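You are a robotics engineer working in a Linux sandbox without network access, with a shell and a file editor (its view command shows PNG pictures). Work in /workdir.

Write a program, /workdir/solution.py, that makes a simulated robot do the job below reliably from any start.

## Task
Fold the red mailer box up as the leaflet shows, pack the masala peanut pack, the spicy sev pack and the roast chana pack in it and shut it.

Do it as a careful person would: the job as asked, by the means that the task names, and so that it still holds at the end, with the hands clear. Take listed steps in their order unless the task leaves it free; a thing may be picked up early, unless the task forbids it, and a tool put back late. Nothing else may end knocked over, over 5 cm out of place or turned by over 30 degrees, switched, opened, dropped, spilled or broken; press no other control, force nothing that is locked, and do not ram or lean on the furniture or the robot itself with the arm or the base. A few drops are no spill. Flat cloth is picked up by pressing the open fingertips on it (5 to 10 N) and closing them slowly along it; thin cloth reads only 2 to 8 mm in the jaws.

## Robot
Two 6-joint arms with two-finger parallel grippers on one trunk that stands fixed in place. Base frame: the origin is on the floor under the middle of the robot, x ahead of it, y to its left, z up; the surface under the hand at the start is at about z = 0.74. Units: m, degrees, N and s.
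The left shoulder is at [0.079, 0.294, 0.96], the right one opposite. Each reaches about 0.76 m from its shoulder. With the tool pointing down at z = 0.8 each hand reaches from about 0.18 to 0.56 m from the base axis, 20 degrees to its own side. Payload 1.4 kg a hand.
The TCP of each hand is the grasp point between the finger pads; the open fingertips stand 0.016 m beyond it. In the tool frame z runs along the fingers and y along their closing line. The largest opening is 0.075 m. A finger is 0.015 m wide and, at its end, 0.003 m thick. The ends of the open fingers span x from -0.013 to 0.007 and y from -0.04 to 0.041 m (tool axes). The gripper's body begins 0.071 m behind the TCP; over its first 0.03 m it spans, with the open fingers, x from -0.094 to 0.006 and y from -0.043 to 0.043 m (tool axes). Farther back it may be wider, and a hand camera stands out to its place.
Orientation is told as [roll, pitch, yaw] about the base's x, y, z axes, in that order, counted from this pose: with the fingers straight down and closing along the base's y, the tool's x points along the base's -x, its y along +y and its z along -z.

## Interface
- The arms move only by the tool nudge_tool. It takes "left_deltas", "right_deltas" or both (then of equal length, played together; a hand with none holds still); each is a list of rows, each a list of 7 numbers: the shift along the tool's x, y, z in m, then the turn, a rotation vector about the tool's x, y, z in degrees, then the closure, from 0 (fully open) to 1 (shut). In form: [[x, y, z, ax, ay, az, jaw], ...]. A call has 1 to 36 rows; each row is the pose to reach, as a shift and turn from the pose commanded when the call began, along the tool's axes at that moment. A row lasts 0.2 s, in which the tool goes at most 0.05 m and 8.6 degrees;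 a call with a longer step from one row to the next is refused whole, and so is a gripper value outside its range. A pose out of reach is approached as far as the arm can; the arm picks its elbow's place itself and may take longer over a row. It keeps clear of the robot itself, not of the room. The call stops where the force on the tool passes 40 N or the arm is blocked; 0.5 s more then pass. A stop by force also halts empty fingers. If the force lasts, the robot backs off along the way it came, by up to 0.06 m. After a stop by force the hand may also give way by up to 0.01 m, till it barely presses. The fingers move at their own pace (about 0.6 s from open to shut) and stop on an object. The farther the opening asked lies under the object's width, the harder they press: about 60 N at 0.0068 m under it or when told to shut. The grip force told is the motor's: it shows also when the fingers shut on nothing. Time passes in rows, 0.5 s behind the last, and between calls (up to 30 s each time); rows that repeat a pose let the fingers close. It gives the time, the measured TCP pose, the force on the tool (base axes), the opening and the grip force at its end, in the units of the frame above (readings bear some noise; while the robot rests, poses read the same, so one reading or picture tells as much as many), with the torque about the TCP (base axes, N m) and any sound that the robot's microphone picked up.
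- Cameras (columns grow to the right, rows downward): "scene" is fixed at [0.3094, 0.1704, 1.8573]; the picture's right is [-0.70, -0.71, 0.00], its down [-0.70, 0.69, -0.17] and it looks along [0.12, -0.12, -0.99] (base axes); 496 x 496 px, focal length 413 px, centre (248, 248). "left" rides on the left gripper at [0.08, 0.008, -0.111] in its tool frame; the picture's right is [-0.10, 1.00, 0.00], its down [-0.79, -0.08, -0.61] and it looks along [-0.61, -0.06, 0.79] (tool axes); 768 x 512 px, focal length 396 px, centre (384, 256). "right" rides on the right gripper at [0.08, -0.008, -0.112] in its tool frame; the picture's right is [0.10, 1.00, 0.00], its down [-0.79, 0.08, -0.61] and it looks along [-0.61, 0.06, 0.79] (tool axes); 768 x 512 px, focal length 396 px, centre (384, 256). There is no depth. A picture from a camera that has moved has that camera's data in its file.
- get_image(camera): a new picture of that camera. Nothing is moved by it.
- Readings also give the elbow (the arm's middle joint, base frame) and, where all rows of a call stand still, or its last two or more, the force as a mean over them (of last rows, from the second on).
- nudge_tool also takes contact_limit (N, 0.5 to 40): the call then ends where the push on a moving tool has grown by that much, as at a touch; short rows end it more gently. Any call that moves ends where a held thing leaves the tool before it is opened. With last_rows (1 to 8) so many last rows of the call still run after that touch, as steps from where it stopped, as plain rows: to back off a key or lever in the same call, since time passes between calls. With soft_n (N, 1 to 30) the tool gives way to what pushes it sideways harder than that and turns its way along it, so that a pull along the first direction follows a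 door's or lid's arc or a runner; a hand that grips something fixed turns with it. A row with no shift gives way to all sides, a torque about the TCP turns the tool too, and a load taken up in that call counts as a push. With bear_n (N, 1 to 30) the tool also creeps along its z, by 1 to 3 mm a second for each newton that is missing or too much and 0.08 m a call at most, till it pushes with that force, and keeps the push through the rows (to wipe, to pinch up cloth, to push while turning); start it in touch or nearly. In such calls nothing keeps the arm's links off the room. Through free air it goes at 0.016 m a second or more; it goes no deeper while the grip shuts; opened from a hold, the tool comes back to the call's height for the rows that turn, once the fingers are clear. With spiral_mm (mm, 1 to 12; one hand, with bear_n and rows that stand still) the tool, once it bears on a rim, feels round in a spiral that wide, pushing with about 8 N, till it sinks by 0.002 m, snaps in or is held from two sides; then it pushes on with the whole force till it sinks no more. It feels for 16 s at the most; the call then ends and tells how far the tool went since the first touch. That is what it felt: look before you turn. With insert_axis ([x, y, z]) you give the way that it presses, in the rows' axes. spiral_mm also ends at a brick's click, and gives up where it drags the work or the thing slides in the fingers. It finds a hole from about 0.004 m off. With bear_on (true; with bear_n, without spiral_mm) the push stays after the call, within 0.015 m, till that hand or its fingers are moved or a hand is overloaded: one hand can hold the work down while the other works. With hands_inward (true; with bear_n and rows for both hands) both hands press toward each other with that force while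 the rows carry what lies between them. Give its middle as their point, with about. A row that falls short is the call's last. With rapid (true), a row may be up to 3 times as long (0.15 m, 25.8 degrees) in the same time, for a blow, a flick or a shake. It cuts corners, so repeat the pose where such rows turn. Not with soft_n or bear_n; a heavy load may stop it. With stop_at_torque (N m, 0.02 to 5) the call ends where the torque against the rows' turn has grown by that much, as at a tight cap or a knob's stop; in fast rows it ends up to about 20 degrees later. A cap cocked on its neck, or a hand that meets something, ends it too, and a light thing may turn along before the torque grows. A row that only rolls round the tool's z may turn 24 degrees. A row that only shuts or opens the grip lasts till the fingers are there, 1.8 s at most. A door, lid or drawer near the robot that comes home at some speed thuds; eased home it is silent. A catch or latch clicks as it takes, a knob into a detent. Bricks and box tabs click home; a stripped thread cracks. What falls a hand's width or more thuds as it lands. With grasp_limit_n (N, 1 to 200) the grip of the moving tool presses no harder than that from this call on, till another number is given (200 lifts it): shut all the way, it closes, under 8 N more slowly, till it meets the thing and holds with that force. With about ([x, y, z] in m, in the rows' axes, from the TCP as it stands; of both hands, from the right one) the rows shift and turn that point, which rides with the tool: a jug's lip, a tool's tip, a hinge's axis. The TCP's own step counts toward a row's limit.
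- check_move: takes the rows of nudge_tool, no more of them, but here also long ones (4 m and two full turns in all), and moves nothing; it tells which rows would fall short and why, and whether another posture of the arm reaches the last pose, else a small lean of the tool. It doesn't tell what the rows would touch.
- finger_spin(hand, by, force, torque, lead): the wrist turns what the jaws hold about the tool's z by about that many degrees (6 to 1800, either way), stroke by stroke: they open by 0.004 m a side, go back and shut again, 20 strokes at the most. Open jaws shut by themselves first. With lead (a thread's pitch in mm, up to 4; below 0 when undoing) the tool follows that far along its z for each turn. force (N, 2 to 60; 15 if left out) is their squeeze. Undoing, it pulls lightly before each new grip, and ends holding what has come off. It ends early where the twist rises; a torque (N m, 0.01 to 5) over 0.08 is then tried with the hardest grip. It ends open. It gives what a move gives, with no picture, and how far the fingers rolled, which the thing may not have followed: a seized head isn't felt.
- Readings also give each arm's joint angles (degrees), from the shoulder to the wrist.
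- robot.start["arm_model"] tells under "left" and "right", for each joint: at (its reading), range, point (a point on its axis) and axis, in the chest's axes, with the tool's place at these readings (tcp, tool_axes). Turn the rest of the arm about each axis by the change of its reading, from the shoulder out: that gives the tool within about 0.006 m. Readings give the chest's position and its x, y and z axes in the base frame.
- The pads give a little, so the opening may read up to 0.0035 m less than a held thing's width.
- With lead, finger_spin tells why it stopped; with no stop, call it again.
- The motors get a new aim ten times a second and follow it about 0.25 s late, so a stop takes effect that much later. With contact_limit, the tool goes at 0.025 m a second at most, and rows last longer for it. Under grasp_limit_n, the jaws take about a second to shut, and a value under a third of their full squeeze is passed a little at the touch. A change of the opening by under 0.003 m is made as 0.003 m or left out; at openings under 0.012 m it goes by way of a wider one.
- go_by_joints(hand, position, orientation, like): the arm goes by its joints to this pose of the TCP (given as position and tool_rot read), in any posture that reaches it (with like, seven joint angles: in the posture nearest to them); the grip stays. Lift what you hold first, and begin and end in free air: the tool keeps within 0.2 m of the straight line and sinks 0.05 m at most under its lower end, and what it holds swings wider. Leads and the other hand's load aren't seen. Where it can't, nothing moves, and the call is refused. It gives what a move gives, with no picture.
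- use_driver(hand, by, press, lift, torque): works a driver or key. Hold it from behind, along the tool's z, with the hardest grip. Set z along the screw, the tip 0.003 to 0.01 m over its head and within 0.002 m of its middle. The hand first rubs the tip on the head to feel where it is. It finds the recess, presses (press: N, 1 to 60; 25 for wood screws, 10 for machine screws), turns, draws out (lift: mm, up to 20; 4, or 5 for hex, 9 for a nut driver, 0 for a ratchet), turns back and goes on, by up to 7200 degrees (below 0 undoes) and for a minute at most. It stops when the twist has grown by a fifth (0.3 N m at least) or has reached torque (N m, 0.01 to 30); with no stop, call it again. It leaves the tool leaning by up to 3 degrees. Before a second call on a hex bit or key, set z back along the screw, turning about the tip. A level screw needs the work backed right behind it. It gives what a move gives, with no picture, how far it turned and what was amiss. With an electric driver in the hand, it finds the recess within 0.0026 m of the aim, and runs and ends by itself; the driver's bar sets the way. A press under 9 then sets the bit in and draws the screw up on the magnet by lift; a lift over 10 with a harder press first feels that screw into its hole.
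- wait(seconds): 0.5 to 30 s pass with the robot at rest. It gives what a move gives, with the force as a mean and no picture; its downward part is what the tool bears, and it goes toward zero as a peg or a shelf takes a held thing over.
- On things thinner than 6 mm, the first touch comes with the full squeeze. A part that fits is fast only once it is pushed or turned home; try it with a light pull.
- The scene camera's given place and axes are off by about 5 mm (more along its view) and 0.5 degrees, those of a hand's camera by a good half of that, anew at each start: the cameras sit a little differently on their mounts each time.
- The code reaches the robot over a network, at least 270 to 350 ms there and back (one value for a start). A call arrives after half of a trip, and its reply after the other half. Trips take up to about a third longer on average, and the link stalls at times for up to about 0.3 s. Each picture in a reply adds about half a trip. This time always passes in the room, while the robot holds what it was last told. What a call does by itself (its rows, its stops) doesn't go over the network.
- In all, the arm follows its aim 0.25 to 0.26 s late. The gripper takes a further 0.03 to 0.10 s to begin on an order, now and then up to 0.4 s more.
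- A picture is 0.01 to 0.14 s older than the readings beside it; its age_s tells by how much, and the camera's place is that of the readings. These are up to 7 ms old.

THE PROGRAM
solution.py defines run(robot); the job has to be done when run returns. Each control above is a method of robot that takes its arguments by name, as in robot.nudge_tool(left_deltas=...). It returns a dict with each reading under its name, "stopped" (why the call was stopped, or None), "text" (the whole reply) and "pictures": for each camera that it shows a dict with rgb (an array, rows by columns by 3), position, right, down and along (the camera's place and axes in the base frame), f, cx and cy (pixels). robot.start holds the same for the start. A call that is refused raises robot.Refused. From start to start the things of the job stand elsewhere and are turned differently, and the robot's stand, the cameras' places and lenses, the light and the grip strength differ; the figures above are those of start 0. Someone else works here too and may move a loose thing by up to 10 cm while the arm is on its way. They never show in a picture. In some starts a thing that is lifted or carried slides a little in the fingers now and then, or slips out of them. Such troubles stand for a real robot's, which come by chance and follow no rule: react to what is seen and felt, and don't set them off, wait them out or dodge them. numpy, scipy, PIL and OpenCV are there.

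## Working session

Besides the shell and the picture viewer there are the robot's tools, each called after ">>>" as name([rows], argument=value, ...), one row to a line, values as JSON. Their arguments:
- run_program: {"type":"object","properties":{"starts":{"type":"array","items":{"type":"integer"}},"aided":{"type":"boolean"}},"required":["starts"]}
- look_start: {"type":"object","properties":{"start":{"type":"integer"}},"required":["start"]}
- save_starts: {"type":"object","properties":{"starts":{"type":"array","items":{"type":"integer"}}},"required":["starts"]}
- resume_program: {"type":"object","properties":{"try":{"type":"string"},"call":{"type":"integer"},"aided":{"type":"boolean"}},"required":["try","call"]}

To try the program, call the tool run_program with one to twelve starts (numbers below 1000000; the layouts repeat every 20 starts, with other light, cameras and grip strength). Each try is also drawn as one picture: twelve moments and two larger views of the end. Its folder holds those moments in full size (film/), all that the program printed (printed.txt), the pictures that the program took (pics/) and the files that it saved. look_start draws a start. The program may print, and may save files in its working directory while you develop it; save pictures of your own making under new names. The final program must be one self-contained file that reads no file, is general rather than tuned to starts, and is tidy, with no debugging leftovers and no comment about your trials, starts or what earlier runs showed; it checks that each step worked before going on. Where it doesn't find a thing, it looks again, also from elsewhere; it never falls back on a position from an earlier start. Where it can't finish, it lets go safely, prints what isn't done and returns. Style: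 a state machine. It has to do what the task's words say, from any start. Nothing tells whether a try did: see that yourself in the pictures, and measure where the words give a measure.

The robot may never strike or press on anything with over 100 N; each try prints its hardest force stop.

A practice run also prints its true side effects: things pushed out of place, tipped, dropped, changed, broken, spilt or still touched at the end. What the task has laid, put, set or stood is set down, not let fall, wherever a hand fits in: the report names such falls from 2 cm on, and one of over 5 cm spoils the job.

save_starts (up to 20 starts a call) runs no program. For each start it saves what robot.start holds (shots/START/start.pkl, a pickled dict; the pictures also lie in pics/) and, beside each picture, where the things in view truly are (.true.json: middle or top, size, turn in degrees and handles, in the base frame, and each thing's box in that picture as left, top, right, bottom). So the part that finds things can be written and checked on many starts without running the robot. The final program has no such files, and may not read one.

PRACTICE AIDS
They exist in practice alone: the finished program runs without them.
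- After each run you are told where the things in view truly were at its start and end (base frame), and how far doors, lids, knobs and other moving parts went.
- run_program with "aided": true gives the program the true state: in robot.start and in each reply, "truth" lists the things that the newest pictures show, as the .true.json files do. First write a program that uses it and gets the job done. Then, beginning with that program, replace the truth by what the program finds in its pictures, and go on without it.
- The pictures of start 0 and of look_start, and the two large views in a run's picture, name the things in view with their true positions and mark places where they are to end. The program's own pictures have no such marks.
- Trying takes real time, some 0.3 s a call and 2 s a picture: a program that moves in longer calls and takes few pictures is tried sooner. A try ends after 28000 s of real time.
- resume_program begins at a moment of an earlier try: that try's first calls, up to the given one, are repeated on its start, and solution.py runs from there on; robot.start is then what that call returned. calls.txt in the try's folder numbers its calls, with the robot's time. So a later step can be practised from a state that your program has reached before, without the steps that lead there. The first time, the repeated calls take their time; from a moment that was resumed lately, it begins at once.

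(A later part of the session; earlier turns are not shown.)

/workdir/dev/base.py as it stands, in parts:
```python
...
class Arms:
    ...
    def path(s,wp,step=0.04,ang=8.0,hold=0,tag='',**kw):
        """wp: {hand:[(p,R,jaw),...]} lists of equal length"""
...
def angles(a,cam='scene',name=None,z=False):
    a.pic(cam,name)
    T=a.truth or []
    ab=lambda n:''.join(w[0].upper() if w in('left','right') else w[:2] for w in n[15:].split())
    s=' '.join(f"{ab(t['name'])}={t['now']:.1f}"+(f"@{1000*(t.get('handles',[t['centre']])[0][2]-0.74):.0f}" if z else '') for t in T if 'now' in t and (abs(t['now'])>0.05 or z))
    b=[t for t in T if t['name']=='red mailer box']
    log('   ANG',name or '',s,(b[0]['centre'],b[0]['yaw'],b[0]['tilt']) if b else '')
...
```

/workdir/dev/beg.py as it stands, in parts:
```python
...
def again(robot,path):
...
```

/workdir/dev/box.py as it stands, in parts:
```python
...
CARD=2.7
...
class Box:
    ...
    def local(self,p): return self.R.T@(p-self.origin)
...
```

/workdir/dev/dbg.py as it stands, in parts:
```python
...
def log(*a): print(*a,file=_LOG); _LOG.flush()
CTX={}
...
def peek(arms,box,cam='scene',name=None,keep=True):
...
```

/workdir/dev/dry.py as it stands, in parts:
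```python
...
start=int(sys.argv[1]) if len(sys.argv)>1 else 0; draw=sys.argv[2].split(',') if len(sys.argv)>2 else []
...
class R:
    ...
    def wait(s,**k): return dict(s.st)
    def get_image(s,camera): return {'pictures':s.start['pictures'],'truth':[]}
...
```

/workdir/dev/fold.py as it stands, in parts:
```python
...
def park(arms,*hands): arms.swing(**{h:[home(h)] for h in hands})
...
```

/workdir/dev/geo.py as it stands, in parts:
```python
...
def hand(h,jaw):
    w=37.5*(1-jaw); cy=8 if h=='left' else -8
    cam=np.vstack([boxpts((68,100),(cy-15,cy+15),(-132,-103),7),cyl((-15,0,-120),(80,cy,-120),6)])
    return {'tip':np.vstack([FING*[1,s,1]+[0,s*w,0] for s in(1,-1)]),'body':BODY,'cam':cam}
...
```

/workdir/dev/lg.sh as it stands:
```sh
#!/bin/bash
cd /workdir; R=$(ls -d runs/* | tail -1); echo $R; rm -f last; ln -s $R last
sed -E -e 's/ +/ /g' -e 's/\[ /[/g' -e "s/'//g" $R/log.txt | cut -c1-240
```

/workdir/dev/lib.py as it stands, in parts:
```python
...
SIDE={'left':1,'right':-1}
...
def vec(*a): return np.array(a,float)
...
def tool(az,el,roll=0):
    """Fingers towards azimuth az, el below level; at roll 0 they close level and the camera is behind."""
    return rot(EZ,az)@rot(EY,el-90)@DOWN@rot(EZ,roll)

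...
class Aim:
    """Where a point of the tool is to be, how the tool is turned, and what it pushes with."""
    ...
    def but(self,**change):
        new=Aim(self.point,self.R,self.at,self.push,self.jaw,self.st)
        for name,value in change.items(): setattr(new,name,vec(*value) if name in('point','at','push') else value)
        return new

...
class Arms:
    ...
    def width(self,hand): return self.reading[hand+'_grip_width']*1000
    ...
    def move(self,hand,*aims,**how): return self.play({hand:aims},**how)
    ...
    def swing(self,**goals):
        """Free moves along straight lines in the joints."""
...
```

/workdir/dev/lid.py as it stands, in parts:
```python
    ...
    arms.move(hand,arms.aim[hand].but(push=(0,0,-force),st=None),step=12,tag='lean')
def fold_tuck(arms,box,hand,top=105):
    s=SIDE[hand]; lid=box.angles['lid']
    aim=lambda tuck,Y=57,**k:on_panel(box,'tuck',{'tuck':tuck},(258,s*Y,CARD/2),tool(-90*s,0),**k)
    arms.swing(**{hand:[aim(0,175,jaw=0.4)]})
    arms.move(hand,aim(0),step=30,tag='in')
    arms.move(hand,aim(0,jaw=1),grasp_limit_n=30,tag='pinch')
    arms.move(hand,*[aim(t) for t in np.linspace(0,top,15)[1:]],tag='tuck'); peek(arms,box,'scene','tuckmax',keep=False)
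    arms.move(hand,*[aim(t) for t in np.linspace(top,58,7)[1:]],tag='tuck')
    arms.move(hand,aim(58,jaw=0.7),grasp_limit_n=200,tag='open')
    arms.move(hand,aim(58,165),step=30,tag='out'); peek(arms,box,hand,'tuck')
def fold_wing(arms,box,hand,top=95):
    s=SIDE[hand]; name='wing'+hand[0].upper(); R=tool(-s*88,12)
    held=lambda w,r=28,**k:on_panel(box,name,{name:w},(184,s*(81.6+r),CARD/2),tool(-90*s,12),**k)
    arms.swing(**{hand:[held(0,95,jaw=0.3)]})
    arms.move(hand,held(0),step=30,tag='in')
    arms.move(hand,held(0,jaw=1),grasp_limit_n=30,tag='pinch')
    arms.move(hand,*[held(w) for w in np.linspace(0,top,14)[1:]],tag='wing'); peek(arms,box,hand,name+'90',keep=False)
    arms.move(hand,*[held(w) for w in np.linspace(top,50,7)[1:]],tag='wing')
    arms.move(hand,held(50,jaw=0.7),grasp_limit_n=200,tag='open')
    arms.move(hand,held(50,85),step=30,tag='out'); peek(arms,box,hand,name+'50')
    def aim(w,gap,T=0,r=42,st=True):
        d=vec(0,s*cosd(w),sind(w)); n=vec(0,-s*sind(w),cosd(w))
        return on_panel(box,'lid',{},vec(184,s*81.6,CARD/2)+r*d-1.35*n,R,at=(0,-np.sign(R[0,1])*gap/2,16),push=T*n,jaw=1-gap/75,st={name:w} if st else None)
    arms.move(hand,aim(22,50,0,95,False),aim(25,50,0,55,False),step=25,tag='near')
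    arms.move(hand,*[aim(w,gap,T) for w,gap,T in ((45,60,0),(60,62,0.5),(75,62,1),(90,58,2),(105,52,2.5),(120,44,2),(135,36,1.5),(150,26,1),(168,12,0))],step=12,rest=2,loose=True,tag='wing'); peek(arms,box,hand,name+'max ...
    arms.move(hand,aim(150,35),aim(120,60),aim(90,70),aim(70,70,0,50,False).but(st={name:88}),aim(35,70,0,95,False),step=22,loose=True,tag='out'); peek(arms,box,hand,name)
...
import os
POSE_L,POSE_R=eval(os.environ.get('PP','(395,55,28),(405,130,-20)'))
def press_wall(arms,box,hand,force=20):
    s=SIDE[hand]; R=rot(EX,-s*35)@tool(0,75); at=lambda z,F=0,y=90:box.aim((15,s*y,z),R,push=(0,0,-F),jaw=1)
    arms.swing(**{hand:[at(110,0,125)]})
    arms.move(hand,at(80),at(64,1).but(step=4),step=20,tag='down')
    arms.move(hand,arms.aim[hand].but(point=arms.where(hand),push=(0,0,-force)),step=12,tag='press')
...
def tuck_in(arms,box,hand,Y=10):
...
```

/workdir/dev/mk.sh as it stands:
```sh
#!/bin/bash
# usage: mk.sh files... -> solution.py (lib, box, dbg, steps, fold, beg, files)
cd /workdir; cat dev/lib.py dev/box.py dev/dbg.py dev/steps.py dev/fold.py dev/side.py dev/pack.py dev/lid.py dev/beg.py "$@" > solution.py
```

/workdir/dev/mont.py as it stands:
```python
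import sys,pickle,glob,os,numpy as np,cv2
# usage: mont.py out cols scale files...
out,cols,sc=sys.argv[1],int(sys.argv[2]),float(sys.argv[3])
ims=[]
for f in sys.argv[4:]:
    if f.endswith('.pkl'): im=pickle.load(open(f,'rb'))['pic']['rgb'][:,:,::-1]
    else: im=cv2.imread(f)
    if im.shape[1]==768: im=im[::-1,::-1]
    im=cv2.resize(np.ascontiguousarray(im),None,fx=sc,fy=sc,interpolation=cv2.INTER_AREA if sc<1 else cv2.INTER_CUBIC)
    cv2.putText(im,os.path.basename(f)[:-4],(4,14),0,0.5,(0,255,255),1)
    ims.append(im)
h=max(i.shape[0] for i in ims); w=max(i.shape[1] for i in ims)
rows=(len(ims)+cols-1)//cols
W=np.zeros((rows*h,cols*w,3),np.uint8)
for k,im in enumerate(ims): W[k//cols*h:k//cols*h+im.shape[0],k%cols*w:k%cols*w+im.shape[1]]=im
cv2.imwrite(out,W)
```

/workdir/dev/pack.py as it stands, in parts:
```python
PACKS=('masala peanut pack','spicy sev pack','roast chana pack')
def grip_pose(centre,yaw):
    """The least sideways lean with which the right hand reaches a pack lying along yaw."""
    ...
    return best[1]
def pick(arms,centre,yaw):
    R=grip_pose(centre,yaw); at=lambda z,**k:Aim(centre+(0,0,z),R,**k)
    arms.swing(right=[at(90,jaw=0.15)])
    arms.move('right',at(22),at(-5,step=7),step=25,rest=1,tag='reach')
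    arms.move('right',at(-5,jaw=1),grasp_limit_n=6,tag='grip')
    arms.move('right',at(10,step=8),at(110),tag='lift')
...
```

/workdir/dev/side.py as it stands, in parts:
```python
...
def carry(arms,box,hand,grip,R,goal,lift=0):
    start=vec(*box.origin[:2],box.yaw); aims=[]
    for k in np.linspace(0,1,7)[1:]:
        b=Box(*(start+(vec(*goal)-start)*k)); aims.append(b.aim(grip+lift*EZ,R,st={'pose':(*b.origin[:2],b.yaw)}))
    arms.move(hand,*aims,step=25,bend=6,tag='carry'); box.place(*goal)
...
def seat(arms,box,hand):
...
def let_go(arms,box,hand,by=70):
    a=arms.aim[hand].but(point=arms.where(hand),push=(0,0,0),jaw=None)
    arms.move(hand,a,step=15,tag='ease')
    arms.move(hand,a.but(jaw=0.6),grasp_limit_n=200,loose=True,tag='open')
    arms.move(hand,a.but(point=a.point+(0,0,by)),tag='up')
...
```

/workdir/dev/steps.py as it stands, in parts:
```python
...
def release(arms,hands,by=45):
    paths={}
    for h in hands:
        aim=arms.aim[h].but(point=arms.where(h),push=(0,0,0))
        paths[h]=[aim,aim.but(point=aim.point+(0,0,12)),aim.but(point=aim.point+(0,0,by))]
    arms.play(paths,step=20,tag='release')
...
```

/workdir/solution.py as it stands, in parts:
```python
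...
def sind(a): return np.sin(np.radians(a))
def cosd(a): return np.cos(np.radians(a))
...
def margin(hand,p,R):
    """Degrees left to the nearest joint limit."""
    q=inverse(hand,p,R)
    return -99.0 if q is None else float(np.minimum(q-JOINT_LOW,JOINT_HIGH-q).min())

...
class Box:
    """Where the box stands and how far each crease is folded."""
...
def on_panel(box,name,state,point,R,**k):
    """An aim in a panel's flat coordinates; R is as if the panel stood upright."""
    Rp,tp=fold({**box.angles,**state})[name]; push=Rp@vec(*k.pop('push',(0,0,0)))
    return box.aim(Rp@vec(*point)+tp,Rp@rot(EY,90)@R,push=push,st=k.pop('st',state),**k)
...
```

```bash
cd /workdir; dev/lg.sh | cut -c1-250; cd last; python3 ../dev/mont.py /tmp/m.png 3 0.5 half_left.pkl entry_left.pkl entered_left.pkl shut_left.pkl end_left.pkl free_right.pkl
```

```text
runs/074_start0
t566 down r at[-59.1 -29.2 36.8] e[-2.1 0.8 3.4] F[0.3 0.5 -1.2] w52.2 g0
 SEE poseL #308 {front: 89.5, topR: 80.0, innerR: 99.3, outerR: 89.7, wingR: 81.6, bearR: 89.5, lid: -25.7, back: 90.3, topL: 85.4, innerL: 93.9, outerL: 89.6} ([0.388, 0.058, 0.741], 30.0, 0)
t586 down r at[12.9 -89. 72.3] e[-2.1 1. 8.3] F[1. 0.7 -3.1] w0.0 g42
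t589 press r at[11.4 -90.8 68.3] e[-1.5 -1.8 -4. ] F[-0.3 -0.1 -19. ] w0.0 g42
 SEE pressed #312 {topR: 80.0, innerR: 99.2, outerR: 90.3, bearR: 90.0, wingR: 81.6, back: 90.3, lid: -25.7, front: 89.5, tuck: 48.6, topL: 85.4, innerL: 93.9} ([0.388, 0.058, 0.741], 30.0, 0)
t598 fold l at[-25. 8.2 161.4] e[10.5 -1.8 2.2] F[-0.9 -1. -3.5] w60.1 g0
 SEE half #316 {topR: 94.9, wingR: 84.8, tuck: 78.3, outerR: 89.6, innerR: 85.5, fearR: 89.5, lid: 28.4, wingL: 89.5, back: 91.1, topL: 85.4, front: 89.5} ([0.388, 0.058, 0.741], 30.0, 0)
t601 fold l at[-13.4 4.1 104.6] e[29.2 -5.9 9.4] F[-0.7 -0.5 -2.1] w60.0 g0
 SEE entry #318 {topR: 94.8, lid: 12.7, wingR: 82.0, outerR: 89.7, innerR: 85.5, tuck: 81.1, fearR: 89.5, wingL: 89.5, topL: 85.5, back: 91.0, innerL: 93.9} ([0.388, 0.058, 0.741], 30.0, 0)
t603 enter l at[-13.6 2.8 96.5] e[36.5 -7.2 25.6] F[0.8 -6.9 -12.3] w60.5 g4
 SEE entered #320 {topR: 94.8, lid: 17.1, wingR: 82.0, outerR: 89.7, innerR: 85.5, tuck: 89.9, fearR: 89.5, wingL: 89.5, topL: 85.5, back: 89.4, innerL: 93.9} ([0.388, 0.058, 0.741], 30.0, 0)
t607 shut l at[29.5 4.4 108.6] e[37.4 -5.6 37.7] F[-0.9 -6.2 -15.7] w75.0 g0
 SEE shut #322 {topR: 95.1, wingR: 84.2, lid: 28.0, outerR: 89.6, innerR: 85.2, tuck: 77.8, fearR: 89.5, wingL: 89.5, topL: 85.5, front: 89.5, back: 91.2} ([0.388, 0.058, 0.741], 30.0, 0)
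t610 shut l at[26.4 6.8 102. ] e[34.4 -3.2 33.3] F[0.2 -6.3 -22.3] w75.1 g0
 SEE home #324 {topR: 95.0, wingR: 85.8, lid: 30.0, outerR: 89.6, innerR: 85.3, tuck: 77.3, fearR: 89.5, wingL: 89.5, topL: 85.5, front: 89.5, back: 91.2} ([0.388, 0.058, 0.741], 30.0, 0)
 SEE end #327 {topR: 94.8, wingR: 82.0, tuck: 62.5, outerR: 89.6, innerR: 85.2, lid: 20.4, fearR: 89.5, wingL: 89.5, topL: 85.5, back: 91.2, front: 89.5} ([0.376, 0.051, 0.741], 38.0, 0)
t617 release r at[9.5 -91.1 108.4] e[-1.9 1.7 -4.2] F[-0.7 -0.6 0.7] w0.0 g42
 SEE free #329 {wingR: 82.0, tuck: 62.3, topR: 94.1, lid: 11.0, wingL: 89.4, outerR: 89.6, innerR: 85.2, fearR: 89.5, topL: 85.5, innerL: 93.9, back: 91.2} ([0.364, 0.042, 0.741], 41.0, 0)
 SEE free #331 {wingR: 82.0, tuck: 62.3, topR: 94.1, lid: 10.7, wingL: 89.4, outerR: 89.6, innerR: 85.2, fearR: 89.5, topL: 85.5, back: 91.2, innerL: 93.9} ([0.363, 0.041, 0.742], 41.0, 0)
python3.13: can't open file '/workdir/runs/074_start0/../dev/mont.py': [Errno 2] No such file or directory
```

```bash
cd /workdir/runs/074_start0; python3 /workdir/dev/mont.py /tmp/m.png 3 0.55 half_left.pkl entry_left.pkl entered_left.pkl shut_left.pkl end_left.pkl free_right.pkl
```

```text
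(no output)
```

View /tmp/m.png

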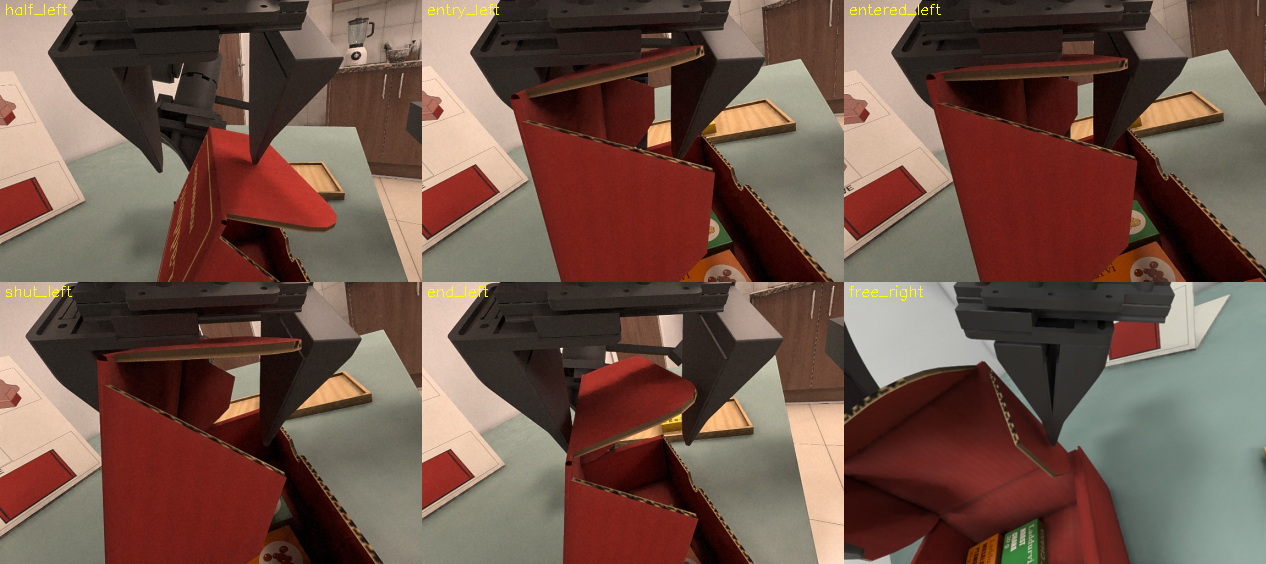

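```bash
cd /workdir
python3 - <<'E'
s=open('dev/pack.py').read()
s=s[:s.index('def pick')]+'''def pick(arms,centre,yaw,force=6):
    R=grip_pose(centre,yaw); at=lambda z,**k:Aim(centre+(0,0,z),R,**k)
    arms.swing(right=[at(90,jaw=0.15)])
    arms.move('right',at(22),at(-5,step=7),step=25,rest=1,tag='reach')
    arms.move('right',at(-5,jaw=1),grasp_limit_n=force,tag='grip')
    arms.move('right',at(10,step=8),at(110),tag='lifted')
def stow(arms,box,Y):
    at=lambda z,**k:box.aim((4,Y,z),tool(0,65),**k)
    arms.swing(right=[at(125)])
    arms.move('right',at(30),at(CARD+4,push=(0,0,-1.5),step=7),step=25,rest=1,tag='lower')
    arms.move('right',arms.aim['right'].but(jaw=1-(arms.width('right')+7)/75),grasp_limit_n=200,tag='drop')
    arms.move('right',at(35,step=10),at(125),tag='leave')
def spread(arms,box):
    at=lambda z,**k:box.aim((4,0,z),tool(0,65),**k)
    arms.move('right',at(110,jaw=1),at(30),at(CARD+4,step=7),step=25,rest=1,tag='lower')
    arms.move('right',*[at(CARD+4,jaw=1-w/75) for w in (12,20,28,36,44,52,52)],loose=True,tag='spread')
    arms.move('right',at(CARD+4,jaw=1-44/75),at(35,step=10),at(125),loose=True,tag='leave')
def truth_pack(arms,name):
    T=arms.robot.get_image(camera='scene').get('truth') or arms.robot.start['truth']
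    t=[t for t in T if t['name']==name][0]; return vec(*t['centre'])*1000,t['yaw']
def packs_seen(arms,box,name):
    peek(arms,box,'right',name)
    log('  packs',[(t['name'][:3],box.local(vec(*t['centre'])*1000),round((t['yaw']-box.yaw+90)%180-90)) for t in arms.robot.get_image(camera='right').get('truth') or [] if 'pack' in t['name']])
def pack_all(arms,box):
    for name,Y,force in zip(PACKS,(33,-33,0),(10,16,24)):
        if Y==0: spread(arms,box); packs_seen(arms,box,'spread')
        pick(arms,*truth_pack(arms,name),force); stow(arms,box,Y); packs_seen(arms,box,'in'+name[:3])
'''
open('dev/pack.py','w').write(s)
E
cat > dev/c6.py <<'E'
CTX['mute']=('pump','ease','open','up','out','near','in','down','lean','carry','leave','lift','pinch','reach','mid')
def run(robot):
    arms,box=again(robot,'069_start0/hardR_right')
    seat(arms,box,'right')
    arms.move('right',arms.aim['right'].but(point=arms.aim['right'].point+(0,0,100)),tag='up'); peek(arms,box,'right','seatedR'); park(arms,'right')
    grip=vec(8,89.7,25),tool(0,65)
    carry(arms,box,'left',*grip,POSE_R); arms.move('left',arms.aim['left'].but(push=(0,0,-12),st=None),step=12,tag='lean'); peek(arms,box,'scene','poseR')
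    fold_wing(arms,box,'right'); park(arms,'right')
    carry(arms,box,'left',*grip,POSE_L)
    let_go(arms,box,'left',90); peek(arms,box,'left','poseL'); park(arms,'left')
    pack_all(arms,box)
    press_wall(arms,box,'right'); peek(arms,box,'scene','pressed')
    fold_wing(arms,box,'left'); fold_tuck(arms,box,'left'); peek(arms,box,'scene','flaps')
    tuck_in(arms,box,'left')
    release(arms,['right']); peek(arms,box,'left','free'); arms.robot.wait(seconds=10); peek(arms,box,'right','free')
E
dev/mk.sh dev/c6.py; python3 dev/dry.py 0 2>&1 | grep -v "^0 [a-z]* l.f[0-9]*-[a-zA-Z]*L:0" | tail -40 | cut -c1-200
```

```text
0 reach r.tip-TRAY:0
0 grip r.tip-TRAY:0
0 lifted r.tip-TRAY:0
0 reach r.tip-TRAY:0
0 grip r.tip-TRAY:0
0 lifted r.tip-TRAY:0
0 lower r.body-wingR:5
0 drop r.body-wingR:5
0 leave r.body-wingR:6
0 reach r.tip-TRAY:0
0 grip r.tip-TRAY:0
0 lifted r.tip-TRAY:0
0 swing r.f42-wingR:0
0 wing l.f46-lid:0 l.f50-tuck:0 l.f46-wingL:0
0 swing  MARGIN(1, 'l', array([-25.2,  30.2, 138.3, -78.5,   2.8,  31.6]))
0 pinch l.f19-tuck:0
0 tuck l.f19-tuck:0 l.f27-wingL:0 MARGIN(-13, 'l', array([   2.5,   36.7,  154. , -100.7,   30.5,  -73.4]))
0 tuck l.f19-tuck:0 l.f27-wingL:1 MARGIN(-9, 'l', array([  2.1,  33.7, 153.8, -97.5,  30.1, -65.6]))
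0 open  MARGIN(5, 'l', array([ -1.1,  25.3, 147.5, -82.7,  26.9, -26.4]))
0 out  MARGIN(1, 'l', array([-22.3,  22. , 154.8, -86.9,   5.7, -26.4]))
0 fold l.f27-tuck:0
```

```bash
cd /workdir; cat > /tmp/s1.py <<'E'
import sys,os; os.chdir('/tmp'); sys.path[:0]=['/workdir']
from solution import *
for pose in ((405,130,-20),(420,130,-20),(420,150,-20),(400,150,-20),(420,150,-28)):
  for lid in (-30,-15):
    b=Box(*pose); b.angles=dict(back=90,lid=lid); row=[]
    for el in (0,15,30,45,60):
        m=min(margin('right',a.tcp,a.R) for a in [on_panel(b,'tuck',{'tuck':t},(255,-50,1.35),tool(90,el)) for t in (0,25,50,75,105)]+[on_panel(b,'tuck',{'tuck':t},(255+115*sind(el),-50-115*cosd(el),1.35),tool(90,el)) for t in (0,55)])
        row.append(round(m))
    w=min(margin('right',a.tcp,a.R) for a in [on_panel(b,'wingR',{'wingR':t},(184,-81.6-r,1.35),tool(90,12)) for t,r in ((0,95),(0,28),(50,28),(95,28),(50,85))]+[on_panel(b,'lid',{},(184,y,z),tool(88,12)) for y,z in((-170,20),(-40,0))])
    print(pose,lid,row,'wing',round(w))
E
python3 /tmp/s1.py
```

```text
(405, 130, -20) -30 [6, 11, 19, -99, -99] wing 24
(405, 130, -20) -15 [1, 0, 2, 7, -99] wing 25
(420, 130, -20) -30 [8, 13, 21, -99, -99] wing 24
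(420, 130, -20) -15 [4, 2, 4, 9, -99] wing 26
(420, 150, -20) -30 [10, 15, 23, -99, -99] wing 25
(420, 150, -20) -15 [6, 4, 7, 12, -99] wing 25
(400, 150, -20) -30 [7, 13, 21, -99, -99] wing 25
(400, 150, -20) -15 [3, 2, 5, 10, -99] wing 25
(420, 150, -28) -30 [4, 13, 23, 19, -99] wing 8
(420, 150, -28) -15 [1, 3, 7, 14, -99] wing 3
```

```bash
cd /workdir; python3 - <<'E'
s=open('dev/lid.py').read()
a=s.index('def fold_tuck'); b=s.index('def fold_wing')
s=s[:a]+'''def fold_tuck(arms,box,hand,top=105):
    s=SIDE[hand]; first=box.angles['lid']
    aim=lambda tuck,lid,out=0,**k:on_panel(box,'tuck',{'tuck':tuck,'lid':lid},(254+out*sind(25),s*(54+out*cosd(25)),CARD/2),tool(-90*s,25),**k)
    arms.swing(**{hand:[aim(0,first,95,jaw=0.3)]})
    arms.move(hand,aim(0,first),step=30,tag='in')
    arms.move(hand,aim(0,first,jaw=1),grasp_limit_n=30,tag='pinch')
    arms.move(hand,*[aim(t,np.interp(t,(0,70),(first,-29))) for t in np.linspace(0,top,15)[1:]],tag='tuck'); peek(arms,box,'scene','tuckmax',keep=False)
    arms.move(hand,*[aim(t,-26) for t in np.linspace(top,54,7)[1:]],tag='tuck')
    arms.move(hand,aim(54,-26,jaw=0.7),grasp_limit_n=200,tag='open')
    arms.move(hand,aim(54,-26,85),step=30,tag='out'); peek(arms,box,hand,'tuck')
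'''+s[b:]
s=s.replace("name='wing'+hand[0].upper(); R=tool(-s*88,12)","name='wing'+hand[0].upper(); X,el=(174,8) if box.angles.get('tuck',0)>20 else (184,12); R=tool(-s*88,el)")
s=s.replace("def aim(w,gap,T=0,r=42,st=True)","def aim(w,gap,T=0,r=39,st=True)").replace("on_panel(box,'lid',{},vec(184,s*81.6","on_panel(box,'lid',{},vec(X,s*81.6")
s=s.replace("(395,55,28),(405,130,-20)","(390,60,28),(415,140,-20)")
s=s.replace("arms.swing(**{hand:[at(110,0,125)]})","arms.swing(**{hand:[box.aim((-40,s*130,160),R,jaw=1),at(110,0,125)]})")
open('dev/lid.py','w').write(s)
s=open('dev/pack.py').read()
s=s.replace("at=lambda z,**k:box.aim((4,Y,z),tool(0,65),**k)","at=lambda z,**k:box.aim((np.interp(z,(20,80,125),(3,-4,-30)),Y,z),tool(0,65),**k)").replace("at=lambda z,**k:box.aim((4,0,z),tool(0,65),**k)","at=lambda z,**k:box.aim((np.interp(z,(20,80,125),(3,-4,-30)),0,z),tool(0,65),**k)")
s=s.replace("arms.move('right',at(30),at(CARD+4,push","arms.move('right',at(80),at(30),at(CARD+4,push").replace("at(35,step=10),at(125)","at(35,step=10),at(80),at(125)").replace("at(110,jaw=1),at(30)","at(115,jaw=1),at(80),at(30)")
open('dev/pack.py','w').write(s)
s=open('dev/c6.py').read()
s=s.replace("fold_wing(arms,box,'right'); park","fold_wing(arms,box,'right'); fold_tuck(arms,box,'right'); park").replace(" fold_tuck(arms,box,'left');","")
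open('dev/c6.py','w').write(s)
E
dev/mk.sh dev/c6.py; python3 dev/dry.py 0 2>&1 | grep -v "TRAY:0$" | sed -E 's/l.f[0-9]*-(outer|top|inner|fear|bear)L:[0-9]//g' | awk 'NF>2' | tail -40 | cut -c1-200
```

```text
0 mid    r.f35-bearR:0 r.f54-fearR:0 r.f62-outerR:0
0 pump     r.f62-outerR:3 r.f66-innerR:3
0 pump    r.f35-bearR:0 r.f54-fearR:0 r.f62-outerR:0
0 pump     r.f62-outerR:3 r.f66-innerR:3
0 pump    r.f35-bearR:0 r.f54-fearR:0 r.f62-outerR:0
0 pump     r.f62-outerR:3 r.f66-innerR:3
0 pump    r.f35-bearR:0 r.f54-fearR:0 r.f62-outerR:0
0 pump     r.f62-outerR:3 r.f66-innerR:3
0 pump    r.f35-bearR:0 r.f54-fearR:0 r.f62-outerR:0
0 pump     r.f62-outerR:3 r.f66-innerR:3
0 pump    r.f35-bearR:0 r.f54-fearR:0 r.f62-outerR:0
0 pinch      r.f31-wingR:0
0 wing      r.f31-wingR:0 GAP(29, 'wrist', 'wrist')
0 wing      r.f31-wingR:0
0 wing      r.f46-lid:0
0 pinch      r.f27-tuck:0
0 tuck      r.f27-tuck:0
0 tuck      r.f27-tuck:0
0 lower r.body-wingR:5
0 drop r.body-wingR:5
0 leave r.body-wingR:6
0 pinch l.f31-wingL:0
0 wing l.f31-wingL:0
0 wing l.f31-wingL:0
0 out  CHEST11
0 wing l.f42-lid:0 l.f42-wingL:0 l.f42-tuck:1
0 fold l.f27-tuck:0
```

```bash
cd /workdir; cat > /tmp/s1.py <<'E'
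import sys,os; os.chdir('/tmp'); sys.path[:0]=['/workdir']
from solution import *
for pose in ((390,60,28),(410,60,28),(410,60,20),(420,50,24),(410,70,15)):
  for lid in (-35,-28):
    b=Box(*pose); b.angles=dict(back=90,lid=lid); row=[]
    for el in (15,30,45,60,75):
        m=min(margin('left',a.tcp,a.R) for a in [on_panel(b,'tuck',{'tuck':t},(255,30,1.35),tool(-90,el)) for t in (0,25,50,75,105)]+[on_panel(b,'tuck',{'tuck':t},(255+75*sind(el),30+75*cosd(el),1.35),tool(-90,el)) for t in (0,55)])
        row.append(round(m))
    w=min(margin('left',a.tcp,a.R) for a in [on_panel(b,'wingL',{'wingL':t},(184,81.6+r,1.35),tool(-90,12)) for t,r in ((0,95),(0,28),(50,28),(95,28),(50,85))]+[on_panel(b,'lid',{},(184,y,z),tool(-88,12)) for y,z in((170,20),(40,0))])
    print(pose,lid,row,'wing',round(w))
E
python3 /tmp/s1.py
```

```text
(390, 60, 28) -35 [-1, 9, -10, -99, -99] wing 8
(390, 60, 28) -28 [-9, -2, 7, -99, -99] wing 9
(410, 60, 28) -35 [2, 11, -99, -99, -99] wing 8
(410, 60, 28) -28 [-5, 1, 2, -99, -99] wing 9
(410, 60, 20) -35 [8, -8, -99, -99, -99] wing 8
(410, 60, 20) -28 [0, 3, -99, -99, -99] wing 9
(420, 50, 24) -35 [7, 9, -99, -99, -99] wing 8
(420, 50, 24) -28 [0, 4, -99, -99, -99] wing 9
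(410, 70, 15) -35 [3, -99, -99, -99, -99] wing -10
(410, 70, 15) -28 [4, -12, -99, -99, -99] wing -2
```

```bash
cd /workdir; sed -i 's/X,el=(174,8) if/X,el,deep=(172,7,33) if/; s/else (184,12); R=tool/else (184,12,39); R=tool/; s/def aim(w,gap,T=0,r=39,st=True)/def aim(w,gap,T=0,r=deep,st=True)/; s/(390,60,28),(415,140,-20)/(402,70,32),(415,140,-20)/' dev/lid.py; dev/mk.sh dev/c6.py; python3 dev/dry.py 0 2>&1 | grep -v "TRAY:0$" | sed -E 's/l.f[0-9]*-(outer|top|inner|fear|bear)L:[0-9]//g' | awk 'NF>2' | grep -v pump | tail -40 | cut -c1-200
```

```text
0 mid    r.f35-bearR:0 r.f54-fearR:0 r.f62-outerR:0
0 pinch      r.f31-wingR:0
0 wing      r.f31-wingR:0 GAP(29, 'wrist', 'wrist')
0 wing      r.f31-wingR:0
0 wing      r.f46-lid:0
0 pinch      r.f27-tuck:0
0 tuck      r.f27-tuck:0
0 tuck      r.f27-tuck:0
0 lower r.body-wingR:5
0 drop r.body-wingR:5
0 leave r.body-wingR:6
0 pinch l.f31-wingL:0
0 wing l.f31-wingL:0
0 wing l.f31-wingL:0
0 out  CHEST12
0 wing l.f38-lid:1 l.f38-tuck:6
0 fold l.f27-tuck:0
```

>>> resume_program(try="069_start0", call=191, aided=true)

```text
start 0: the program ran to its end; ended at 587 s after 121 calls; force stops 0; side effects: none; picture: runs/075_start0/film.png
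truly, at the start (base frame, m): red mailer box middle [0.424, 0.196, 0.741], turned -102.0 degrees; masala peanut pack middle [0.352, -0.226, 0.757], turned -77.0 degrees; red mailer box inside top [0.427, 0.195, 0.743], turned -102.0 degrees; spicy sev pack middle [0.426, -0.205, 0.757], turned -74.0 degrees; roast chana pack middle [0.499, -0.184, 0.757], turned -71.0 degrees; red mailer box front wall middle [0.337, 0.214, 0.741], turned to 0.0 degrees (shut 90.0, open 0.0); red mailer box right front ear middle [0.314, 0.101, 0.741], turned to -0.0 degrees (shut 90.0, open 0.0); red mailer box right outer wall middle [0.398, 0.072, 0.741], turned to -0.0 degrees (shut 90.0, open 0.0); red mailer box left front ear middle [0.361, 0.326, 0.741], turned to -0.0 degrees (shut 90.0, open 0.0); red mailer box right wall top middle [0.391, 0.037, 0.741], turned to 0.0 degrees (shut 90.0, open 0.0); red mailer box back wall middle [0.511, 0.178, 0.741], turned to -0.0 degrees (shut 90.0, open 0.0); red mailer box left outer wall middle [0.449, 0.319, 0.741], turned to -0.0 degrees (shut 90.0, open 0.0); red mailer box right back ear middle [0.486, 0.065, 0.741], turned to 0.0 degrees (shut 90.0, open 0.0); red mailer box right inner wall middle [0.384, 0.003, 0.741], turned to 0.0 degrees (shut 90.0, open 0.0); red mailer box left wall top middle [0.456, 0.354, 0.741], turned to 0.0 degrees (shut 90.0, open 0.0); red mailer box left back ear middle [0.533, 0.291, 0.741], turned to 0.0 degrees (shut 90.0, open 0.0)
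truly, at the end (base frame, m): red mailer box right wall top middle [0.454, -0.001, 0.807], turned to 80.3 degrees (shut 90.0, open 0.0); red mailer box right lid wing middle [0.45, 0.007, 0.78], turned to 89.1 degrees (shut 90.0, open 0.0); red mailer box right inner wall middle [0.451, 0.003, 0.776], turned to 98.9 degrees (shut 90.0, open 0.0); red mailer box right outer wall middle [0.455, -0.003, 0.774], turned to 89.7 degrees (shut 90.0, open 0.0); red mailer box lid middle [0.404, 0.075, 0.804], turned to 91.2 degrees (shut 90.0, open 0.0); red mailer box left wall top middle [0.355, 0.15, 0.807], turned to 86.5 degrees (shut 90.0, open 0.0); red mailer box front wall middle [0.356, 0.044, 0.774], turned to 89.2 degrees (shut 90.0, open 0.0); red mailer box tuck flap middle [0.359, 0.045, 0.773], turned to 88.4 degrees (shut 90.0, open 0.0); red mailer box left lid wing middle [0.36, 0.144, 0.78], turned to 89.1 degrees (shut 90.0, open 0.0); red mailer box left inner wall middle [0.357, 0.147, 0.775], turned to 92.9 degrees (shut 90.0, open 0.0); red mailer box back wall middle [0.451, 0.105, 0.774], turned to 91.1 degrees (shut 90.0, open 0.0); red mailer box left outer wall middle [0.353, 0.153, 0.774], turned to 89.6 degrees (shut 90.0, open 0.0); pack tray middle [0.426, -0.205, 0.747], turned -74.0 degrees; mailer leaflet middle [0.849, 0.183, 0.873], turned -95.0 degrees
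truly, parts that move: red mailer box front wall turns from 90 (shut) to 0 (open) degrees: 0 at the start, 0 to 89.5 on the way, 89.2 at the end; red mailer box right front ear turns from 90 (shut) to 0 (open) degrees: -0 at the start, -0 to 89.8 on the way, 89.5 at the end; red mailer box right outer wall turns from 90 (shut) to 0 (open) degrees: -0 at the start, -0 to 90.3 on the way, 89.7 at the end; red mailer box left front ear turns from 90 (shut) to 0 (open) degrees: -0 at the start, -0 to 89.8 on the way, 89.5 at the end; red mailer box right wall top turns from 90 (shut) to 0 (open) degrees: 0 at the start, 0 to 80.3 on the way, 80.3 at the end; red mailer box back wall turns from 90 (shut) to 0 (open) degrees: -0 at the start, -0 to 91.1 on the way, 91.1 at the end; red mailer box left outer wall turns from 90 (shut) to 0 (open) degrees: -0 at the start, -0 to 90.3 on the way, 89.6 at the end; red mailer box right back ear turns from 90 (shut) to 0 (open) degrees: 0 at the start, 0 to 89.8 on the way, 89.7 at the end
```

```bash
cd /workdir; dev/lg.sh | sed -E 's/(outer|inner|fear|bear|top)[LR]: [0-9.]*,? ?//g' | cut -c1-200
```

```text
runs/075_start0
 {heard: click, click}
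 clicks 2 3
 SEE seatedR #202 {wingR: 0.6, back: 88.7} ([0.378, 0.191, 0.742], 0.0, 0)
 SEE poseR #206 {back: 88.9, front: 89.0, wingL: -1.4, lid: -29.4, } ([0.414, 0.144, 0.742], -17.0, 0)
t392 wing r at[69.1 -79.7 139.3] e[3.8 -0.6 4.9] F[-0.5 0. -0.4] w2.3 g31
 SEE wingR90 #211 {wingR: 92.9, lid: -29.0, back: 89.1, front: 89.2, wingL: -1.4, } ([0.415, 0.144, 0.744], -17.0, 1)
t394 wing r at[72.7 -98.3 133.2] e[1.9 1.3 2. ] F[0.1 0.3 0.1] w2.3 g32
 SEE wingR50 #215 {wingR: 47.5, back: 89.1, front: 89.2, wingL: -1.4, } ([0.415, 0.144, 0.743], -17.0, 1)
t404 wing r at[81.3 -47.9 129.4] e[0.5 -4.2 4.2] F[0.1 2.8 -1.1] w12.4 g1
 SEE wingRmax #218 {wingR: 165.1, lid: -28.2, tuck: -1.0, back: 89.2, front: 89.3, } ([0.415, 0.144, 0.744], -17.0, 1)
 SEE wingR #220 {wingR: 88.7, back: 89.3, front: 89.3, wingL: -1.4, lid: -28.5} ([0.415, 0.144, 0.742], -17.0, 1)
t418 tuck r at[85. -52.4 168. ] e[-3.7 1.6 0.8] F[1. 0.3 0.2] w2.3 g31
 SEE tuckmax #225 {wingR: 88.7, tuck: 100.5, lid: -22.3, back: 89.3, front: 89.4, wingL: -1.4, } ([0.416, 0.143, 0.743], -16.0, 1)
t422 tuck r at[94.6 -53.9 183.4] e[-0.9 0.1 -1.4] F[-0.6 -1.2 0.7] w2.3 g30
 SEE tuck #229 {back: 89.3, front: 89.4, wingL: -1.4, wingR: 88.7, lid: -23.0, tuck: 52.1, } ([0.416, 0.143, 0.742], -16.0, 0)
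 SEE poseL #235 {wingL: -1.4, lid: -23.2, back: 89.4, tuck: 52.0, front: 89.5, wingR: 88.6, } ([0.403, 0.074, 0.741], 34.0, 0)
t447 grip r at[-210.3 -219.8 12.6] e[-0.3 0.3 0.6] F[0.1 0.1 -0.2] w41.6 g14
t448 lifted r at[-211.3 -219.1 124.5] e[-1.3 1.1 -2.5] F[-0.2 -0.2 1.8] w41.6 g13
t455 lower r at[-2.2 32.8 9.1] e[-5.2 -0.2 2.4] F[1.2 0.2 -3.4] w41.4 g12
t456 drop r at[-2.2 33. 9.1] e[-5.2 -0. 2.4] F[1.2 0.2 -3.4] w48.4 g0
 SEE inmas #246 {front: 89.5, lid: -24.8, wingL: -1.4, tuck: 50.4, back: 89.4, wingR: 88.6} ([0.403, 0.074, 0.741], 34.0, 0)
 packs [(mas, array([-2.9, 36.9, 12. ]), 1), (spi, array([-136.9, -244.2, 17. ]), 72), (roa, array([-64.7, -267.6, 17. ]), 75)]
t468 grip r at[-136.4 -243.8 12.4] e[0.6 0.3 0.4] F[-0.2 0. 0.1] w41.7 g12
t470 lifted r at[-138.3 -243.8 122.5] e[-1.4 0.4 -4.5] F[-0.3 -0.1 2. ] w41.7 g12
t476 lower r at[-1.8 -32.1 8.2] e[-4.8 0.9 1.5] F[1.1 -0. -3.1] w41.5 g10
t477 drop r at[-2. -32.4 7.4] e[-5. 0.6 0.7] F[1.1 -0. -2.8] w48.5 g0
 SEE inspi #257 {wingR: 88.6, front: 89.5, lid: -24.8, tuck: 50.4, back: 89.4, } ([0.403, 0.074, 0.741], 34.0, 0)
 packs [(mas, array([-2.9, 36.9, 12. ]), 1), (spi, array([-2.4, -28.6, 12. ]), 1), (roa, array([-64.7, -267.6, 17. ]), 75)]
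t484 lower r at[4.3 1.5 10.9] e[1.3 1.5 4.2] F[0.7 0. -1.6] w0.0 g43
t486 spread r at[3.3 1.3 9. ] e[0.3 1.3 2.3] F[0.4 -0.1 -0.9] w52.0 g0
 SEE spread #262 {front: 89.5, lid: -24.8, wingR: 88.5, tuck: 50.4, back: 89.4, } ([0.403, 0.074, 0.741], 34.0, 0)
 packs [(mas, array([-1.1, 57.4, 12. ]), -2), (spi, array([0.8, -48.8, 12. ]), 4), (roa, array([-64.7, -267.6, 17. ]), 75)]
t498 grip r at[-64.2 -267.2 13.9] e[0.5 0.4 1.9] F[-0.1 0.1 -0.4] w41.3 g21
t500 lifted r at[-66.9 -266.4 121. ] e[-2.2 1.2 -6. ] F[-0.3 -0.2 2. ] w41.3 g20
t506 lower r at[-1.7 -0.3 9.8] e[-4.7 -0.3 3.1] F[1.4 0.2 -3.7] w41.3 g20
t508 drop r at[-0.4 0.2 10. ] e[-3.4 0.2 3.3] F[1. 0.1 -3.4] w48.2 g0
 SEE inroa #273 {front: 89.5, lid: -24.8, wingR: 88.5, tuck: 50.4, back: 89.4, } ([0.403, 0.074, 0.741], 34.0, 0)
 packs [(mas, array([-1.1, 57.4, 12. ]), -1), (spi, array([0.8, -48.8, 12. ]), 4), (roa, array([-2.2, 3.9, 12. ]), 1)]
t518 press r at[12.6 -93.4 68.2] e[-1.5 -3.3 -4.6] F[0. 0.3 -19.2] w0.0 g40
 SEE pressed #278 {wingR: 88.5, back: 89.4, lid: -24.8, front: 89.5, tuck: 50.4, } ([0.403, 0.074, 0.741], 34.0, 0)
t530 wing l at[59.9 78.3 137.9] e[1.3 -0.9 3.1] F[-0. 0.2 -0.5] w2.4 g32
 SEE wingL90 #283 {wingL: 94.7, wingR: 88.5, lid: -26.7, tuck: 50.4, back: 89.1, } ([0.403, 0.074, 0.741], 34.0, 0)
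t533 wing l at[68.4 99.7 137.6] e[4. 0.1 5.4] F[2.1 -3.8 -3.5] w2.3 g32
 SEE wingL50 #287 {wingR: 88.5, wingL: 48.4, back: 89.2, lid: -26.5, front: 89.5} ([0.404, 0.075, 0.741], 33.0, 0)
t543 wing l at[72.6 52.2 117.8] e[-0.5 2.6 2.7] F[0.1 -3. -1.4] w12.2 g0
 SEE wingLmax #290 {wingL: 164.1, lid: -31.8, wingR: 88.5, tuck: 50.3, back: 89.3, } ([0.404, 0.075, 0.741], 33.0, 0)
 SEE wingL #292 {wingR: 88.5, wingL: 87.9, back: 89.3, lid: -30.3, front: 89.5, } ([0.404, 0.075, 0.741], 33.0, 0)
 SEE flaps #293 {wingR: 88.5, wingL: 87.9, back: 89.3, lid: -30.3, front: 89.5, } ([0.404, 0.075, 0.741], 33.0, 0)
t556 fold l at[-33.1 9.8 159.6] e[-0.3 -0.2 -1.1] F[0.5 0.3 -2. ] w59.8 g0
 SEE half #297 {wingR: 88.5, tuck: 65.9, lid: 33.3, wingL: 87.9, back: 91.0, front: 89.5} ([0.404, 0.075, 0.741], 33.0, 0)
t558 fold l at[-43.9 10. 101.4] e[-2.9 -0. 4.5] F[4.7 -1.5 -4.3] w60.1 g2
 SEE entry #299 {wingR: 88.5, lid: 60.6, tuck: 106.0, wingL: 88.4, front: 89.5, } ([0.404, 0.075, 0.741], 33.0, 0)
t560 enter l at[-46.8 9.5 80.2] e[2. -0.5 7.5] F[4.4 -3.1 -6.1] w60.1 g2
 SEE entered #301 {wingR: 88.7, lid: 73.3, tuck: 106.3, wingL: 88.7, front: 89.5, } ([0.404, 0.075, 0.741], 33.0, 0)
t564 shut l at[-1.4 10.5 72.9] e[5.2 0.5 0.9] F[-1.6 0.4 -5.1] w75.0 g0
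 SEE shut #303 {lid: 91.2, wingR: 89.1, tuck: 88.4, front: 89.2, wingL: 89.1, } ([0.404, 0.075, 0.741], 33.0, 0)
t567 shut l at[-2.4 11.9 70.8] e[4.4 1.9 1. ] F[-0.9 -0.2 -11.8] w75.0 g0
 SEE home #305 {lid: 91.3, wingR: 89.1, tuck: 88.4, front: 89.2, wingL: 89.1, } ([0.404, 0.075, 0.741], 33.0, 0)
 SEE end #308 {wingR: 89.1, lid: 91.2, back: 91.1, front: 89.2, tuck: 88.4, wingL: 89.1} ([0.404, 0.075, 0.741], 33.0, 0)
t575 release r at[11.6 -91.6 109.9] e[-1.2 1.2 -3.5] F[-0.1 -0.5 0.4] w0.0 g40
 SEE free #310 {wingR: 89.1, lid: 91.2, front: 89.2, tuck: 88.4, wingL: 89.1, } ([0.404, 0.075, 0.741], 33.0, 0)
 SEE free #312 {wingR: 89.1, lid: 91.2, front: 89.2, tuck: 88.4, wingL: 89.1, back: 91.1} ([0.404, 0.075, 0.741], 33.0, 0)
```

```bash
cd /workdir
mkdir -p keep; cp -r dev keep/dev_075; cd runs/075_start0; python3 /workdir/dev/mont.py /tmp/m.png 3 0.55 inroa_right.pkl wingLmax_left.pkl entry_left.pkl entered_left.pkl free_left.pkl free_right.pkl
```

```text
(no output)
```

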